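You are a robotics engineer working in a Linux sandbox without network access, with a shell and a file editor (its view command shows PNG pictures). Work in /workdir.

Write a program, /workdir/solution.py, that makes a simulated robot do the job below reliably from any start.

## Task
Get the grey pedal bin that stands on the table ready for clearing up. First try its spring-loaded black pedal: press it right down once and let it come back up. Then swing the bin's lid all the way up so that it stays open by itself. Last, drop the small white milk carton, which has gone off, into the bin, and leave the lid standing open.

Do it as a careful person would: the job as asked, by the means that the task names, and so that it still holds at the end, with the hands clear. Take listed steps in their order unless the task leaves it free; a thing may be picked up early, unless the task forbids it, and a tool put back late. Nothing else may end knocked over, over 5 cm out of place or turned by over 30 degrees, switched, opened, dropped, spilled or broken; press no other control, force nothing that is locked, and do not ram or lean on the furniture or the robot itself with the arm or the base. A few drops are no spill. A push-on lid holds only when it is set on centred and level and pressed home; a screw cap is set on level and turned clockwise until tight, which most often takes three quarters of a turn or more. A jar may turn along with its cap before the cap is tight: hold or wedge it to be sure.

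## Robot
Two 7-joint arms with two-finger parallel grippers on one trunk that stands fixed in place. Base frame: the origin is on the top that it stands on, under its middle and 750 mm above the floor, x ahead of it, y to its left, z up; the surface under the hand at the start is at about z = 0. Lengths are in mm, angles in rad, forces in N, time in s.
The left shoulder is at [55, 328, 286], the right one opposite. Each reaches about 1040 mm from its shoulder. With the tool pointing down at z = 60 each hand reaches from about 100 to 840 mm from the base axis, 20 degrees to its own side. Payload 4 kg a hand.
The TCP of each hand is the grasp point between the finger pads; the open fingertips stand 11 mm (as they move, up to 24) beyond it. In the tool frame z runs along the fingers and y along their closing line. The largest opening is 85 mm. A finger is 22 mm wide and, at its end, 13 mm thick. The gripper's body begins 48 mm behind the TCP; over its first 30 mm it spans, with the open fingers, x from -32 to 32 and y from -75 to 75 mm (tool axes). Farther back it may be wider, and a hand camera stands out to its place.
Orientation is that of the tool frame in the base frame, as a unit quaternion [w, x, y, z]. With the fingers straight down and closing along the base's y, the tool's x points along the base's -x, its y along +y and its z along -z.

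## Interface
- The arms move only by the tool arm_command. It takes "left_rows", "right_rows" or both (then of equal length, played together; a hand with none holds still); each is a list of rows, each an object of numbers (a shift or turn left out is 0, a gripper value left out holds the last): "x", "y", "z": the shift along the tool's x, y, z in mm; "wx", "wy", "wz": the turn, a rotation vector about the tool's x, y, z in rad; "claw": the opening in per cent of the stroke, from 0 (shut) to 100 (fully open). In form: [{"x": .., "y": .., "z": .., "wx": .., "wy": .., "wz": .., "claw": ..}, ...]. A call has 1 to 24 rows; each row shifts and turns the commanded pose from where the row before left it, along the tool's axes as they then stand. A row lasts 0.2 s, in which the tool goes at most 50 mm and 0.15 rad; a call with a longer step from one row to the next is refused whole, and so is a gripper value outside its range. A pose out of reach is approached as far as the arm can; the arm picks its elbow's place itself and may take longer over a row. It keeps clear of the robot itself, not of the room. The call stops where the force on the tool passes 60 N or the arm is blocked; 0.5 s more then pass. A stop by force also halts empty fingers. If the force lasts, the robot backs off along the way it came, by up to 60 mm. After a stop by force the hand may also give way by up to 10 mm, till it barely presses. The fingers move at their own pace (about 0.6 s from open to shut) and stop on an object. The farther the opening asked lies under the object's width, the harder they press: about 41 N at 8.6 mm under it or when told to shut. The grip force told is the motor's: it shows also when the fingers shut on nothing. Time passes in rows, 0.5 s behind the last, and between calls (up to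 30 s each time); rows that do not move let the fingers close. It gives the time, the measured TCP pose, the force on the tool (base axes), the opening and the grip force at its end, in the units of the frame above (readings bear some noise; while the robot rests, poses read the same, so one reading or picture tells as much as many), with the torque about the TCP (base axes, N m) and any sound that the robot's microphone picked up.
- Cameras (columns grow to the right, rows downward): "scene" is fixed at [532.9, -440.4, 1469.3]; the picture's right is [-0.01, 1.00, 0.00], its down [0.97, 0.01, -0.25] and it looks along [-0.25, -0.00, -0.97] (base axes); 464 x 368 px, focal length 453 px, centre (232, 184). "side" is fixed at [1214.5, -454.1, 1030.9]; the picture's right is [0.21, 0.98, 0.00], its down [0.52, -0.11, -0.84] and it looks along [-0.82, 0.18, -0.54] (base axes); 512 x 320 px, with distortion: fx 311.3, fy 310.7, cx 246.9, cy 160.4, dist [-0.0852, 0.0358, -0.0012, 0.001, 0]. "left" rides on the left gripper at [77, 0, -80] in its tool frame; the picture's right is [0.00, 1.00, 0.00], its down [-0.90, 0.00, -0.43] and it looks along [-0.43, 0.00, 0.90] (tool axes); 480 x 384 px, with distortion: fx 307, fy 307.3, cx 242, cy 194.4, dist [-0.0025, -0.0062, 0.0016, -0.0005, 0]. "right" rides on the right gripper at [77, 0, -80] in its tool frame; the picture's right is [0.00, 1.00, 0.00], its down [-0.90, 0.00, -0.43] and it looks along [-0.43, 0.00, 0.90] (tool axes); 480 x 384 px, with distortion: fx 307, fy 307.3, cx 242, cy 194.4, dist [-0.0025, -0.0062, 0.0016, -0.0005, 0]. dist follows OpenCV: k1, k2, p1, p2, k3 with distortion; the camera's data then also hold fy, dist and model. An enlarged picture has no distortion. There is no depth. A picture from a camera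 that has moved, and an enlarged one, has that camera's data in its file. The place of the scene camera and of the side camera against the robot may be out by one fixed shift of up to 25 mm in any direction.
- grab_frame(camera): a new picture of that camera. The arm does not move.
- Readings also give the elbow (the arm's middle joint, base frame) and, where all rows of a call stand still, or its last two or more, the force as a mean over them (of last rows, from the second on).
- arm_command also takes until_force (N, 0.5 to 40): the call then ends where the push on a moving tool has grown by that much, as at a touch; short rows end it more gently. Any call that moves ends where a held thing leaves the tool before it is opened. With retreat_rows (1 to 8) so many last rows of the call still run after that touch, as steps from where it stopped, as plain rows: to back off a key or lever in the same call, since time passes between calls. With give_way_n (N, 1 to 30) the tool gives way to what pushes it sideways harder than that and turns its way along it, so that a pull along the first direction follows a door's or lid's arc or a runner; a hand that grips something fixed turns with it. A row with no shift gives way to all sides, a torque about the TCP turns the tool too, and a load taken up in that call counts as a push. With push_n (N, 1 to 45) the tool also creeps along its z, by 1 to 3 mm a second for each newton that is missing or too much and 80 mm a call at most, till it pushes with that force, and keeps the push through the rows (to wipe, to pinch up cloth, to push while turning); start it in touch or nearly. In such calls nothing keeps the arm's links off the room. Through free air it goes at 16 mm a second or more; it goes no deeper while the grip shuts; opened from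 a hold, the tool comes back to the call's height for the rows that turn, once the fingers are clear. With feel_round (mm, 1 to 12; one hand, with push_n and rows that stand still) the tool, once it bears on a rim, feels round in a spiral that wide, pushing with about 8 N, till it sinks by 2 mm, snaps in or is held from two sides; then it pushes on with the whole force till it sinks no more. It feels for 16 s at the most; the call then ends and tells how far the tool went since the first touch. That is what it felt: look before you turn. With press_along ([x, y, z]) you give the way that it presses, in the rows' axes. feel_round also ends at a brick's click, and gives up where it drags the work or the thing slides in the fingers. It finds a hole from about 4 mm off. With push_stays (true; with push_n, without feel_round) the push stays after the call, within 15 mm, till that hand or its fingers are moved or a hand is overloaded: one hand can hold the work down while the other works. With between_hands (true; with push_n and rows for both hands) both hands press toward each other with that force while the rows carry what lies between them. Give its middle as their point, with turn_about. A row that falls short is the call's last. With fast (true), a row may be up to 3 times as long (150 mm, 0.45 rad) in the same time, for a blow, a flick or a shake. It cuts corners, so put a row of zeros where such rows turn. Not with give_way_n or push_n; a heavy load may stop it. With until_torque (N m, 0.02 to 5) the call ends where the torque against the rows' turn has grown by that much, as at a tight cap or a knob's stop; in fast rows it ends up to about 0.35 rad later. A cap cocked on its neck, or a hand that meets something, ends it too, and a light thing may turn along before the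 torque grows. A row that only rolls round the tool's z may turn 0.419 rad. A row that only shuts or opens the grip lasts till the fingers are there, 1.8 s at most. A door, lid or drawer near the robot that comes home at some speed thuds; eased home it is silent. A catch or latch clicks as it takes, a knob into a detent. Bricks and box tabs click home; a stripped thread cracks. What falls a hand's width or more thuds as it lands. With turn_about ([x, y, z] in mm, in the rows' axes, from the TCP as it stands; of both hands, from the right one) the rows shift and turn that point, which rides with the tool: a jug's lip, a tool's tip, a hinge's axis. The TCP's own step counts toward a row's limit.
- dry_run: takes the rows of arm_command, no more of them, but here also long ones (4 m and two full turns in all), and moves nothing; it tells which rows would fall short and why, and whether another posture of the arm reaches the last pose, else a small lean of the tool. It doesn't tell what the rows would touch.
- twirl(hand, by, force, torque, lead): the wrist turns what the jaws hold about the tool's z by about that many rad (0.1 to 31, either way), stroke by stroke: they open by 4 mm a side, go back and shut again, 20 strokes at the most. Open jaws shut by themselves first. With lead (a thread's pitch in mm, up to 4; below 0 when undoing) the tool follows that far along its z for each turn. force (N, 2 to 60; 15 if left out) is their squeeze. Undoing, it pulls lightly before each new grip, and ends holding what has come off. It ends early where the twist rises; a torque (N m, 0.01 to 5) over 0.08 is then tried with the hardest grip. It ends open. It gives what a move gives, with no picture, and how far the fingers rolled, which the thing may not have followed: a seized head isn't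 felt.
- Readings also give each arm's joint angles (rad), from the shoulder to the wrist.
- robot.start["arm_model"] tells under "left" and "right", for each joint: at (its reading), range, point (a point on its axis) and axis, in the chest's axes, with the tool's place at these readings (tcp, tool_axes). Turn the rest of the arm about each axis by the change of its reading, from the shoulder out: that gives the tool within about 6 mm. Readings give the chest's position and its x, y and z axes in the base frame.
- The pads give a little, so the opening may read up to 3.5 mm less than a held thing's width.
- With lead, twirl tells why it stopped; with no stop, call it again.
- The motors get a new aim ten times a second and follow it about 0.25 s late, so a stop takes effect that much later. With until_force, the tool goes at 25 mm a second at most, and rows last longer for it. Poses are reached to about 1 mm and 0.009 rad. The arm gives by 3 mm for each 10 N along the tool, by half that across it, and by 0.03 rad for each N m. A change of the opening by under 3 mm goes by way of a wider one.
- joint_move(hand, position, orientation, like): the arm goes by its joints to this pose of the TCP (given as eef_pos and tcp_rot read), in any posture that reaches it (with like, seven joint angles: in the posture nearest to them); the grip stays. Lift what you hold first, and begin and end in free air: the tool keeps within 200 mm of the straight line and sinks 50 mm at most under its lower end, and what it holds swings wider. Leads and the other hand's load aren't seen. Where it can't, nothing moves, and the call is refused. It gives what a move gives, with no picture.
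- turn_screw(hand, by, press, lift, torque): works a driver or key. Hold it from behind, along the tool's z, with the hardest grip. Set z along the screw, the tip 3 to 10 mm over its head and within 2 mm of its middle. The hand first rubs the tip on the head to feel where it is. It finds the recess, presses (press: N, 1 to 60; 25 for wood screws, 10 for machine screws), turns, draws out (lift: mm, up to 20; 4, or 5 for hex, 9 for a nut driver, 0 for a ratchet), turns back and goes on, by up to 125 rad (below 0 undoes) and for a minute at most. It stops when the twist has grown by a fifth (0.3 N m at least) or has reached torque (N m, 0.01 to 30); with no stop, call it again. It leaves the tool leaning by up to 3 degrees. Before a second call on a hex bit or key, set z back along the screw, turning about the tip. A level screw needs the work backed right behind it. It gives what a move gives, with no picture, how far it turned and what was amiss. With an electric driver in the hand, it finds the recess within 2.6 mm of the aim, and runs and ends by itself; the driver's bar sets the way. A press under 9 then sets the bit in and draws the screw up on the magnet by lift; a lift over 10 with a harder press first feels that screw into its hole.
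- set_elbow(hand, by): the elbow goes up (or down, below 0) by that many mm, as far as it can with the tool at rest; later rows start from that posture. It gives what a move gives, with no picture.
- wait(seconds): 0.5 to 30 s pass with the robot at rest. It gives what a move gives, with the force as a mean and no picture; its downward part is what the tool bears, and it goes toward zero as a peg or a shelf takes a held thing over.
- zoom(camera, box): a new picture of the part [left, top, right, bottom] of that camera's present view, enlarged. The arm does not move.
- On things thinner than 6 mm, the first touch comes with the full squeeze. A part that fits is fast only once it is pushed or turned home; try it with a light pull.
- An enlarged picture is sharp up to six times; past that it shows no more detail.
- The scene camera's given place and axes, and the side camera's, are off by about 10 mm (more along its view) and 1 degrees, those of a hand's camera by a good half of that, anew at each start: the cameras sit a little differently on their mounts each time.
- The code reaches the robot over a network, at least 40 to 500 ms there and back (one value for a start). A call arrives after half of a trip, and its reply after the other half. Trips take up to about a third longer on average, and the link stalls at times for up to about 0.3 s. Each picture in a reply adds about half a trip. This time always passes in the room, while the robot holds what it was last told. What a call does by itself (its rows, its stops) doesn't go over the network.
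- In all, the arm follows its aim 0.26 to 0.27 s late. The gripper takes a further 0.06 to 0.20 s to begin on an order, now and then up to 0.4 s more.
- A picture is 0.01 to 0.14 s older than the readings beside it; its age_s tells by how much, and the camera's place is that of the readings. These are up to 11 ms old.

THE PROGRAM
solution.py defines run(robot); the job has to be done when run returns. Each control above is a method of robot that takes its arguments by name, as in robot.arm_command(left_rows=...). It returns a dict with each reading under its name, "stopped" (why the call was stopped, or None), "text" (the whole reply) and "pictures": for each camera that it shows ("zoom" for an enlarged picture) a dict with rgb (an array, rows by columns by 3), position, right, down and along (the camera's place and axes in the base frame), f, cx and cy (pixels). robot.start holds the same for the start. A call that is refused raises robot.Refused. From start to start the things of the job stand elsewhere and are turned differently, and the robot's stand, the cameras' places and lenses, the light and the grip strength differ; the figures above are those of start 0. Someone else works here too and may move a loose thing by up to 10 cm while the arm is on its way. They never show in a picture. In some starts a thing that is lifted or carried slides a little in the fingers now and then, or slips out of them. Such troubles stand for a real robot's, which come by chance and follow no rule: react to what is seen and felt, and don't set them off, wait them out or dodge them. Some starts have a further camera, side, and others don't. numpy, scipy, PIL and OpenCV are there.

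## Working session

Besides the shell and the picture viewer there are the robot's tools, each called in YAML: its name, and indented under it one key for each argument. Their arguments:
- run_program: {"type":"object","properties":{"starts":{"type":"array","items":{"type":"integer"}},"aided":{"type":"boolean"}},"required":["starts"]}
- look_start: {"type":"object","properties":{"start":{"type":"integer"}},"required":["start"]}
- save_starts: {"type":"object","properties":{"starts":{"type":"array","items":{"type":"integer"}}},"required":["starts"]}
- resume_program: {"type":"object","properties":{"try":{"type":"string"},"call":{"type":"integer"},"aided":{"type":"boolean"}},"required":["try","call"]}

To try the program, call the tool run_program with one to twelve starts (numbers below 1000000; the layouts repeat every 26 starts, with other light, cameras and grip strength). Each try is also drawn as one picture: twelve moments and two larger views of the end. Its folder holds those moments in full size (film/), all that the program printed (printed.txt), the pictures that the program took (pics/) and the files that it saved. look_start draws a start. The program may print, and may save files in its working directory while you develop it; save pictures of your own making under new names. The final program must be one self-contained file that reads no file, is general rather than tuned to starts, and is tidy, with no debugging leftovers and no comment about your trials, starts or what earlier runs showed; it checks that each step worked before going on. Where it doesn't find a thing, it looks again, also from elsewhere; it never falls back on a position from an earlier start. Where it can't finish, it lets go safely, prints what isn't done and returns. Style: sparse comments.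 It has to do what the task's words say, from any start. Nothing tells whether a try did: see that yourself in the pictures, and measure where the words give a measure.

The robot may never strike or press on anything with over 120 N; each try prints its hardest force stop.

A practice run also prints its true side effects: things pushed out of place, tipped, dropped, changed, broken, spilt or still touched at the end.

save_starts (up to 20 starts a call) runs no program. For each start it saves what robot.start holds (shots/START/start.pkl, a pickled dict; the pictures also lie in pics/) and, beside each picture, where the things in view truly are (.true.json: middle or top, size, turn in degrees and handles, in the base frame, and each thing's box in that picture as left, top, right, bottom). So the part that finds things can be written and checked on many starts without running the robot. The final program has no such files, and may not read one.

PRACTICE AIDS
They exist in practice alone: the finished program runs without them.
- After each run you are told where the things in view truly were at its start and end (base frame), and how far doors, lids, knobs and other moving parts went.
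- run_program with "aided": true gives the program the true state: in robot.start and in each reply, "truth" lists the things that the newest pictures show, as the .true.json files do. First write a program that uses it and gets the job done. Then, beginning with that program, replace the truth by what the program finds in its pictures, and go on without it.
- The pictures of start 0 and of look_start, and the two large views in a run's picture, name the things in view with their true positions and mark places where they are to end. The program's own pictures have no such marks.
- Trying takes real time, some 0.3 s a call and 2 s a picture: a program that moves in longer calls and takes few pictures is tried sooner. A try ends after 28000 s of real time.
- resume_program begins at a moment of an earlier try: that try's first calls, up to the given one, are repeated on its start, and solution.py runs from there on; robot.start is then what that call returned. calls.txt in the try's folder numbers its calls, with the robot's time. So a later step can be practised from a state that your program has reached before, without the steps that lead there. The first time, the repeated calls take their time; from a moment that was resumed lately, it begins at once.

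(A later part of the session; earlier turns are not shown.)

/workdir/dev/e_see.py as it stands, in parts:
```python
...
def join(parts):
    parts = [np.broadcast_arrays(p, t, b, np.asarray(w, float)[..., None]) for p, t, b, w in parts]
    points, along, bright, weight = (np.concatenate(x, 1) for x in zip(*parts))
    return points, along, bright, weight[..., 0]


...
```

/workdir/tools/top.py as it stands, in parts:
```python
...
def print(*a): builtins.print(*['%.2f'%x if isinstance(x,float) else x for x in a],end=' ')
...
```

run_program:
  starts: [223,224,225,226,227,228,229]

```text
start 223: the program ran to its end; ended at 214 s after 96 calls; force stops 0; side effects: none; picture: runs/029_start223/film.png
truly, at the start (base frame, mm): pedal middle [250.0, -420.0, 39.0], turned to -0.0 degrees (shut 0.0, open 6.0); pedal bin lid middle [250.0, -569.0, 363.0], turned to -0.0 degrees (shut 0.0, open 94.0); milk carton middle [479.0, 40.0, 62.0], turned -116.0 degrees; spool of braid middle [330.0, 300.0, 11.0], turned -98.0 degrees; long wooden rule middle [410.0, 411.0, 2.0], turned 0.0 degrees; pedal bin middle [250.0, -570.0, 173.0], turned -180.0 degrees; sorting tray middle [530.0, 260.0, 18.0], turned -90.0 degrees; magnifying glass middle [320.0, 150.0, 9.0], turned -10.0 degrees; hook rig middle [555.0, -364.0, 0.0]; hook pouch middle [333.0, -131.0, 11.0]; hook rig middle [575.0, -353.0, 0.0]; empty pouch middle [505.0, -168.0, 2.0]
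truly, at the end (base frame, mm): pedal middle [250.0, -420.0, 39.0], turned to -0.0 degrees (shut 0.0, open 6.0); pedal bin lid middle [250.0, -718.0, 474.0], turned to 94.0 degrees (shut 0.0, open 94.0); milk carton middle [256.0, -625.0, 88.0], turned 157.0 degrees; spool of braid middle [330.0, 300.0, 11.0], turned -98.0 degrees; long wooden rule middle [410.0, 411.0, 2.0], turned 0.0 degrees; sorting tray middle [530.0, 260.0, 18.0], turned -90.0 degrees; magnifying glass middle [320.0, 150.0, 9.0], turned -10.0 degrees
truly, parts that move: pedal turns from 0 (shut) to 6 (open) degrees: -0 at the start, -0 to 6.5 on the way, -0 at the end; pedal bin lid turns from 0 (shut) to 94 (open) degrees: -0 at the start, -0 to 94 on the way, 94 at the end
Done: the pedal was tried, the carton is in the bin and the lid stands open.

start 224: the program ran to its end; ended at 255 s after 124 calls; force stops 0; side effects: none; picture: runs/029_start224/film.png
truly, at the start (base frame, mm): pedal middle [250.0, -420.0, 39.0], turned to -0.0 degrees (shut 0.0, open 6.0); pedal bin lid middle [250.0, -569.0, 363.0], turned to -0.0 degrees (shut 0.0, open 94.0); milk carton middle [479.0, 78.0, 62.0], turned -96.0 degrees; spool of braid middle [330.0, 300.0, 11.0], turned -98.0 degrees; long wooden rule middle [410.0, 411.0, 2.0], turned 0.0 degrees; pedal bin middle [250.0, -570.0, 173.0], turned -180.0 degrees; sorting tray middle [530.0, 260.0, 18.0], turned -90.0 degrees; magnifying glass middle [320.0, 150.0, 9.0], turned -10.0 degrees; hook rig middle [555.0, -364.0, 0.0]; hook pouch middle [333.0, -131.0, 11.0]; hook rig middle [575.0, -353.0, 0.0]; empty pouch middle [505.0, -168.0, 2.0]
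truly, at the end (base frame, mm): pedal middle [250.0, -420.0, 39.0], turned to -0.0 degrees (shut 0.0, open 6.0); pedal bin lid middle [250.0, -718.0, 474.0], turned to 94.0 degrees (shut 0.0, open 94.0); milk carton middle [269.0, -528.0, 50.0], turned 138.0 degrees; spool of braid middle [330.0, 300.0, 11.0], turned -98.0 degrees; long wooden rule middle [410.0, 411.0, 2.0], turned 0.0 degrees; sorting tray middle [530.0, 260.0, 18.0], turned -90.0 degrees; magnifying glass middle [320.0, 150.0, 9.0], turned -10.0 degrees
truly, parts that move: pedal turns from 0 (shut) to 6 (open) degrees: -0 at the start, -0 to 6.5 on the way, -0 at the end; pedal bin lid turns from 0 (shut) to 94 (open) degrees: -0 at the start, -0 to 94 on the way, 94 at the end
Done: the pedal was tried, the carton is in the bin and the lid stands open.

start 225: the program ran to its end; ended at 225 s after 99 calls; force stops 0; side effects: none; picture: runs/029_start225/film.png
truly, at the start (base frame, mm): pedal middle [250.0, -420.0, 39.0], turned to -0.0 degrees (shut 0.0, open 6.0); pedal bin lid middle [250.0, -569.0, 363.0], turned to -0.0 degrees (shut 0.0, open 94.0); milk carton middle [608.0, -81.0, 63.0], turned -164.0 degrees; spool of braid middle [330.0, 300.0, 11.0], turned -98.0 degrees; long wooden rule middle [410.0, 411.0, 2.0], turned 0.0 degrees; pedal bin middle [250.0, -570.0, 173.0], turned -180.0 degrees; sorting tray middle [530.0, 260.0, 18.0], turned -90.0 degrees; magnifying glass middle [320.0, 150.0, 9.0], turned -10.0 degrees; hook rig middle [555.0, -364.0, 0.0]; hook pouch middle [333.0, -131.0, 11.0]; hook rig middle [575.0, -353.0, 0.0]; empty pouch middle [505.0, -168.0, 2.0]
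truly, at the end (base frame, mm): pedal middle [250.0, -420.0, 39.0], turned to -0.0 degrees (shut 0.0, open 6.0); pedal bin lid middle [250.0, -718.0, 474.0], turned to 94.0 degrees (shut 0.0, open 94.0); milk carton middle [274.0, -605.0, 50.0], turned -174.0 degrees; bin top [250.0, -570.0, 24.0], turned 180.0 degrees; spool of braid middle [330.0, 300.0, 11.0], turned -98.0 degrees; long wooden rule middle [410.0, 411.0, 2.0], turned 0.0 degrees; sorting tray middle [530.0, 260.0, 18.0], turned -90.0 degrees; magnifying glass middle [320.0, 150.0, 9.0], turned -10.0 degrees
truly, parts that move: pedal turns from 0 (shut) to 6 (open) degrees: -0 at the start, -0 to 6.5 on the way, -0 at the end; pedal bin lid turns from 0 (shut) to 94 (open) degrees: -0 at the start, -0 to 94 on the way, 94 at the end
Done: the pedal was tried, the carton is in the bin and the lid stands open.

start 226: the program ran to its end; ended at 251 s after 119 calls; force stops 0; side effects: none; picture: runs/029_start226/film.png
truly, at the start (base frame, mm): pedal middle [250.0, -420.0, 39.0], turned to -0.0 degrees (shut 0.0, open 6.0); pedal bin lid middle [250.0, -569.0, 363.0], turned to -0.0 degrees (shut 0.0, open 94.0); milk carton middle [446.0, -311.0, 62.0], turned -85.0 degrees; spool of braid middle [330.0, 300.0, 11.0], turned -98.0 degrees; long wooden rule middle [410.0, 411.0, 2.0], turned 0.0 degrees; pedal bin middle [250.0, -570.0, 173.0], turned -180.0 degrees; sorting tray middle [530.0, 260.0, 18.0], turned -90.0 degrees; magnifying glass middle [320.0, 150.0, 9.0], turned -10.0 degrees; hook rig middle [555.0, -364.0, 0.0]; hook pouch middle [333.0, -131.0, 11.0]; hook rig middle [575.0, -353.0, 0.0]; empty pouch middle [505.0, -168.0, 2.0]
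truly, at the end (base frame, mm): pedal middle [250.0, -420.0, 39.0], turned to -0.0 degrees (shut 0.0, open 6.0); pedal bin lid middle [250.0, -718.0, 474.0], turned to 94.0 degrees (shut 0.0, open 94.0); milk carton middle [232.0, -610.0, 50.0], turned 147.0 degrees; spool of braid middle [330.0, 300.0, 11.0], turned -98.0 degrees; long wooden rule middle [410.0, 411.0, 2.0], turned 0.0 degrees; sorting tray middle [530.0, 260.0, 18.0], turned -90.0 degrees; magnifying glass middle [320.0, 150.0, 9.0], turned -10.0 degrees
truly, parts that move: pedal turns from 0 (shut) to 6 (open) degrees: -0 at the start, -0 to 6.5 on the way, -0 at the end; pedal bin lid turns from 0 (shut) to 94 (open) degrees: -0 at the start, -0 to 94 on the way, 94 at the end
Done: the pedal was tried, the carton is in the bin and the lid stands open.

start 227: the program ran to its end; ended at 204 s after 104 calls; force stops 0; side effects: none; picture: runs/029_start227/film.png
truly, at the start (base frame, mm): pedal middle [250.0, -420.0, 39.0], turned to -0.0 degrees (shut 0.0, open 6.0); pedal bin lid middle [250.0, -569.0, 363.0], turned to -0.0 degrees (shut 0.0, open 94.0); milk carton middle [621.0, 76.0, 62.0], turned 180.0 degrees; spool of braid middle [330.0, 300.0, 11.0], turned -98.0 degrees; long wooden rule middle [410.0, 411.0, 2.0], turned 0.0 degrees; pedal bin middle [250.0, -570.0, 173.0], turned -180.0 degrees; sorting tray middle [530.0, 260.0, 18.0], turned -90.0 degrees; magnifying glass middle [320.0, 150.0, 9.0], turned -10.0 degrees; hook rig middle [555.0, -364.0, 0.0]; hook pouch middle [333.0, -131.0, 11.0]; hook rig middle [575.0, -353.0, 0.0]; empty pouch middle [505.0, -168.0, 2.0]
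truly, at the end (base frame, mm): pedal middle [250.0, -420.0, 39.0], turned to -0.0 degrees (shut 0.0, open 6.0); pedal bin lid middle [250.0, -718.0, 474.0], turned to 94.0 degrees (shut 0.0, open 94.0); milk carton middle [293.0, -607.0, 94.0], turned -161.0 degrees; bin top [250.0, -570.0, 24.0], turned -180.0 degrees; spool of braid middle [330.0, 300.0, 11.0], turned -98.0 degrees; long wooden rule middle [410.0, 411.0, 2.0], turned 0.0 degrees; sorting tray middle [530.0, 260.0, 18.0], turned -90.0 degrees; magnifying glass middle [320.0, 150.0, 9.0], turned -10.0 degrees
truly, parts that move: pedal turns from 0 (shut) to 6 (open) degrees: -0 at the start, -0 to 6.5 on the way, -0 at the end; pedal bin lid turns from 0 (shut) to 94 (open) degrees: -0 at the start, -0 to 94 on the way, 94 at the end
Done: the pedal was tried, the carton is in the bin and the lid stands open.

start 228: the program ran to its end; ended at 196 s after 100 calls; force stops 0; side effects: none; picture: runs/029_start228/film.png
truly, at the start (base frame, mm): pedal middle [250.0, -420.0, 39.0], turned to -0.0 degrees (shut 0.0, open 6.0); pedal bin lid middle [250.0, -569.0, 363.0], turned to -0.0 degrees (shut 0.0, open 94.0); milk carton middle [462.0, -320.0, 62.0], turned 81.0 degrees; spool of braid middle [330.0, 300.0, 11.0], turned -98.0 degrees; long wooden rule middle [410.0, 411.0, 2.0], turned 0.0 degrees; pedal bin middle [250.0, -570.0, 173.0], turned -180.0 degrees; sorting tray middle [530.0, 260.0, 18.0], turned -90.0 degrees; magnifying glass middle [320.0, 150.0, 9.0], turned -10.0 degrees; hook rig middle [555.0, -364.0, 0.0]; hook pouch middle [333.0, -131.0, 11.0]; hook rig middle [575.0, -353.0, 0.0]; empty pouch middle [505.0, -168.0, 2.0]
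truly, at the end (base frame, mm): pedal middle [250.0, -420.0, 39.0], turned to -0.0 degrees (shut 0.0, open 6.0); pedal bin lid middle [250.0, -718.0, 474.0], turned to 94.0 degrees (shut 0.0, open 94.0); milk carton middle [305.0, -558.0, 89.0], turned 101.0 degrees; spool of braid middle [330.0, 300.0, 11.0], turned -98.0 degrees; long wooden rule middle [410.0, 411.0, 2.0], turned 0.0 degrees; sorting tray middle [530.0, 260.0, 18.0], turned -90.0 degrees; magnifying glass middle [320.0, 150.0, 9.0], turned -10.0 degrees
truly, parts that move: pedal turns from 0 (shut) to 6 (open) degrees: -0 at the start, -0 to 6.5 on the way, -0 at the end; pedal bin lid turns from 0 (shut) to 94 (open) degrees: -0 at the start, -0 to 94 on the way, 94 at the end
Done: the pedal was tried, the carton is in the bin and the lid stands open.

start 229: the program ran to its end; ended at 204 s after 107 calls; force stops 0; side effects: none; picture: runs/029_start229/film.png
truly, at the start (base frame, mm): pedal middle [250.0, -420.0, 39.0], turned to -0.0 degrees (shut 0.0, open 6.0); pedal bin lid middle [250.0, -569.0, 363.0], turned to -0.0 degrees (shut 0.0, open 94.0); milk carton middle [491.0, -314.0, 62.0], turned 52.0 degrees; spool of braid middle [330.0, 300.0, 11.0], turned -98.0 degrees; long wooden rule middle [410.0, 411.0, 2.0], turned 0.0 degrees; pedal bin middle [250.0, -570.0, 173.0], turned -180.0 degrees; sorting tray middle [530.0, 260.0, 18.0], turned -90.0 degrees; magnifying glass middle [320.0, 150.0, 9.0], turned -10.0 degrees; hook rig middle [555.0, -364.0, 0.0]; hook pouch middle [333.0, -131.0, 11.0]; hook rig middle [575.0, -353.0, 0.0]; empty pouch middle [505.0, -168.0, 2.0]
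truly, at the end (base frame, mm): pedal middle [250.0, -420.0, 39.0], turned to -0.0 degrees (shut 0.0, open 6.0); pedal bin lid middle [250.0, -718.0, 474.0], turned to 94.0 degrees (shut 0.0, open 94.0); milk carton middle [279.0, -535.0, 50.0], turned -59.0 degrees; bin top [250.0, -570.0, 24.0], turned 180.0 degrees; spool of braid middle [330.0, 300.0, 11.0], turned -98.0 degrees; long wooden rule middle [410.0, 411.0, 2.0], turned 0.0 degrees; sorting tray middle [530.0, 260.0, 18.0], turned -90.0 degrees; magnifying glass middle [320.0, 150.0, 9.0], turned -10.0 degrees
truly, parts that move: pedal turns from 0 (shut) to 6 (open) degrees: -0 at the start, -0 to 6.5 on the way, -0 at the end; pedal bin lid turns from 0 (shut) to 94 (open) degrees: -0 at the start, -0 to 94 on the way, 94 at the end
Done: the pedal was tried, the carton is in the bin and the lid stands open.
```

```bash
cd /workdir && python3 - <<'EOF'
import glob
for d in sorted(glob.glob('runs/02[789]_start*')):
    rows=[l.split() for l in open(d+'/calls.txt')]
    out=[]
    for r in rows:
        k=r[3]
        if out and out[-1][0]==k: out[-1][1]+=1
        else: out.append([k,1])
    s=' '.join({'grab_frame':'p','joint_move':'j','arm_command':'A'}[o[0]]+(str(o[1]) if o[1]>1 else '') for o in out)
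    print(d[-3:],len(rows),s)
EOF
```

```text
205 102 p4 j4 p3 j2 p j p A p4 j2 p j p A j2 p A34 j5 p A7 j p A j2 p j p j p A3 j4 A4 j p j p
206 99 p4 j2 p3 j3 p j p A p4 j p j p A j2 p A34 j2 p A7 j2 p A j2 p j p j p A3 j3 A4 j p j3 p
207 96 p4 j2 p3 j3 p j3 p A p4 j p j p A j2 p A34 j2 p A7 j p A j p j p j p A3 j2 A4 j p j p
208 101 p4 j3 p3 j p j p A p4 j p j2 p A j2 p A34 j5 p A7 j p A j2 p j p j p A3 j4 A4 j p j2 p
209 98 p4 j3 p3 j p j p A p4 j p j p A j2 p A33 j2 p A7 j3 p A j2 p j p j p A3 j3 A4 j p j3 p
210 100 p4 j3 p3 j3 p j p A p4 j p j p A j2 p A34 j2 p A7 j3 p A j2 p j p j p A3 j3 A4 j p j2 p
211 96 p4 j2 p3 j2 p j p A p4 j p j p A j p A36 j2 p A7 j p A j2 p j p j p A3 j3 A4 j p j p
212 98 p4 j5 p3 j p j p A p4 j2 p j p A j4 p A33 j2 p A7 j p A j2 p j p j p A3 j2 A4 j p j p
213 114 p4 j2 p3 j p j p A p4 j p j p A j2 p A33 j4 p A7 j7 p A j2 p j p j12 p A4 j3 A4 j p j2 p
215 136 p4 j2 p3 j2 p j p A p4 j p j p A j p A36 j2 p A7 j p A j p j p j p A3 j3 p j p j p A j2 p j p j p j p j p A6 j2 p j p j p j p j2 p A3 j2 A4 j p j2 p
220 95 p4 j p3 j2 p j p A p4 j p j p A j p A36 j2 p A7 j p A j2 p j p j p A3 j3 A4 j p j p
230 142 p4 j2 p3 j3 p j p A p4 j p j p A3 j p j p j p j p A4 j2 A5 j p j p j3 p j3 p A j2 p A34 j5 p A7 j p A j p j p j3 p j2 p j p A4 j3 A4 j p j3 p
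214 100 p4 j3 p3 j2 p j p A p4 j p j p A j3 p A33 j2 p A7 j p A j2 p j p j3 p A4 j3 A4 j p j2 p
216 94 p4 j p3 j2 p j p A p4 j p j p A j2 p A33 j2 p A7 j p A j p j p j p A3 j2 A4 j p j4 p
217 112 p4 j4 p3 j2 p j p A p4 j p j p A j2 p A33 j2 p A7 j p A j2 p j p j p A6 j p j p j p j p j p A4 j2 A4 j p j p
218 115 p4 j4 p3 j2 p j p A p4 j p j p A j p A33 j3 p A7 j p A j2 p j p j p A4 j A j p j p j2 p j2 p j p A3 j3 A4 j p j2 p
219 118 p4 j3 p3 j p j p A p4 j2 p j p A j2 p A34 j4 p A7 j4 p A j4 p j p j p A3 j A j p j p j p j p j p A4 j2 A4 j p j p
221 95 p4 j3 p3 j p j p A p4 j p j p A j2 p A33 j4 p A7 j p A j p j p j p A3 j3 A4 j p j p
222 99 p4 j3 p3 j p j p A p4 j p j p A j2 p A34 j5 p A7 j2 p A j2 p j p j p A3 j3 A4 j p j p
223 96 p4 j3 p3 j2 p j p A p4 j p j p A j2 p A33 j2 p A7 j p A j2 p j p j p A3 j3 A4 j p j2 p
224 124 p4 j3 p3 j2 p j p A p4 j2 p j p A j2 p A33 j p A7 j5 p A j8 p j p j p A6 j p j p j p j p j2 p A4 j3 A4 j p j2 p
225 99 p4 j5 p3 j p j p A p4 j p j p A j2 p A34 j3 p A7 j p A j2 p j p j p A3 j3 A4 j p j2 p
226 119 p4 j3 p3 j2 p j p A p4 j p j p A j3 p A34 j4 p A7 j11 p A j2 p j p j8 p A4 j2 A4 j p j4 p
227 104 p4 j3 p3 j4 p j p A p4 j2 p j p A j2 p A34 j5 p A7 j p A j2 p j p j p A3 j4 A4 j p j2 p
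228 100 p4 j3 p3 j p j p A p4 j p j p A j p A35 j2 p A7 j p A j p j p j p A4 j3 A4 j p j6 p
229 105 p4 j3 p3 j3 p j p A p4 j p j p A j5 p A34 j4 p A7 j p A j2 p j2 p j p A4 j4 A4 j p j p
```

```bash
cd /workdir && python3 - <<'EOF'
import glob,cv2,numpy as np,os
rows=[]
for r in ['028_start217','028_start218','028_start219','029_start224']:
    fs=sorted(glob.glob(f'runs/{r}/pics/*_right.png'))
    sel=[fs[-8],fs[-7],fs[-4],fs[-3],fs[-2]]
    ims=[]
    for f in sel:
        im=cv2.resize(cv2.imread(f),None,fx=0.53,fy=0.53,interpolation=cv2.INTER_AREA); cv2.putText(im,r[-3:]+' '+os.path.basename(f)[:3],(3,14),0,0.5,(0,255,255),1); ims.append(im)
    rows.append(np.hstack(ims))
cv2.imwrite('view/a.png',np.vstack(rows))
EOF
```

```text
(no output)
```

View /workdir/view/a.png

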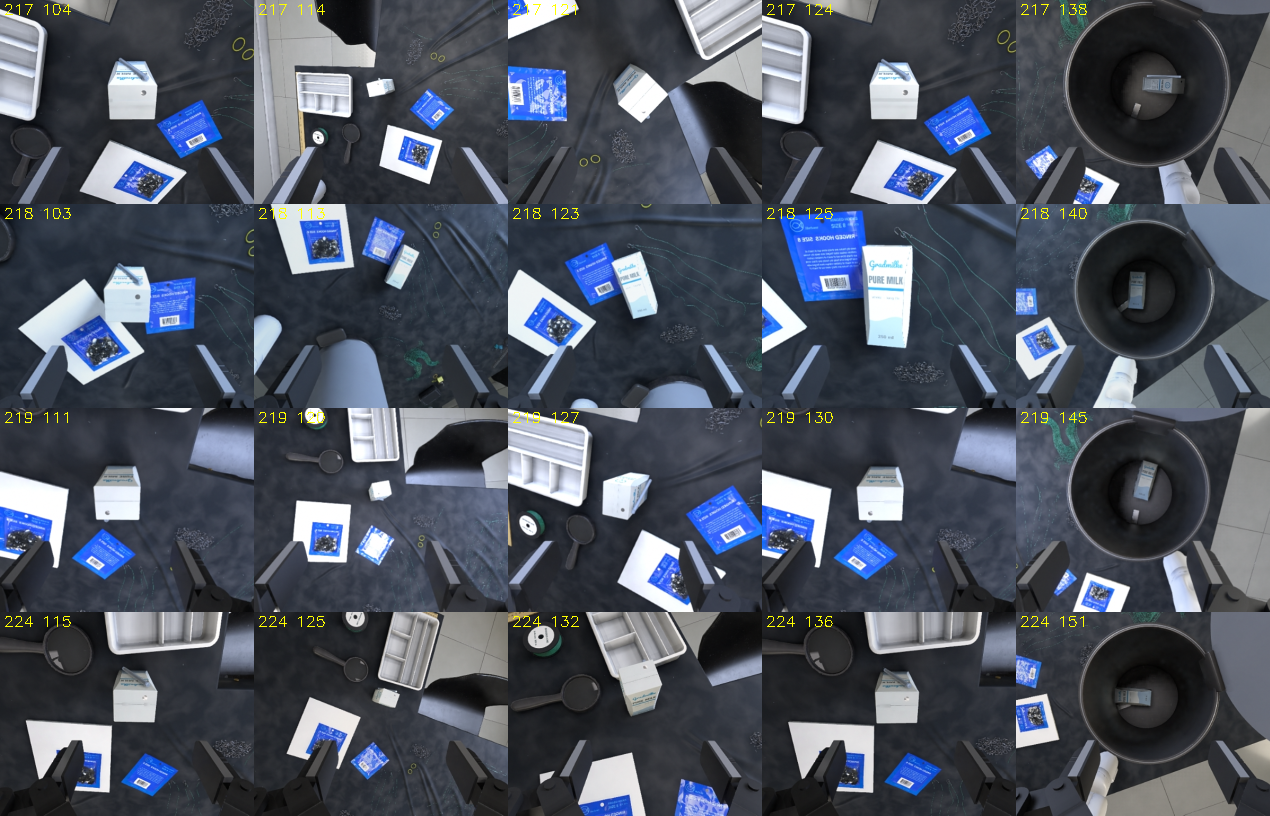

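View /workdir/runs/027_start230/film.png

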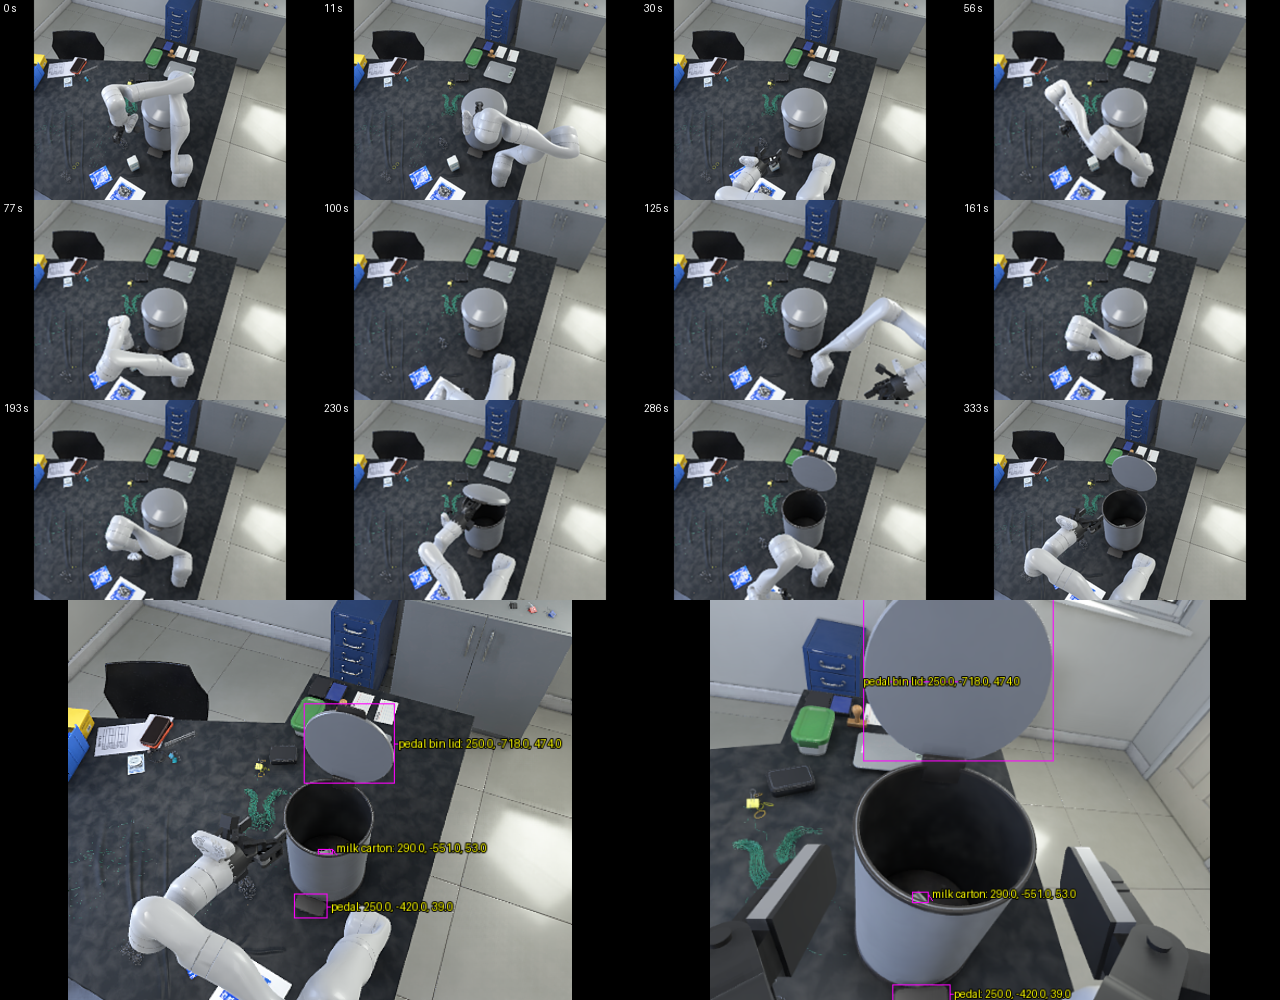

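```bash
cd /workdir && md5sum solution.py dev/final_v1.py
```

```text
6cd9b245d64a9879e0a61a1018700c81  solution.py
6cd9b245d64a9879e0a61a1018700c81  dev/final_v1.py
```

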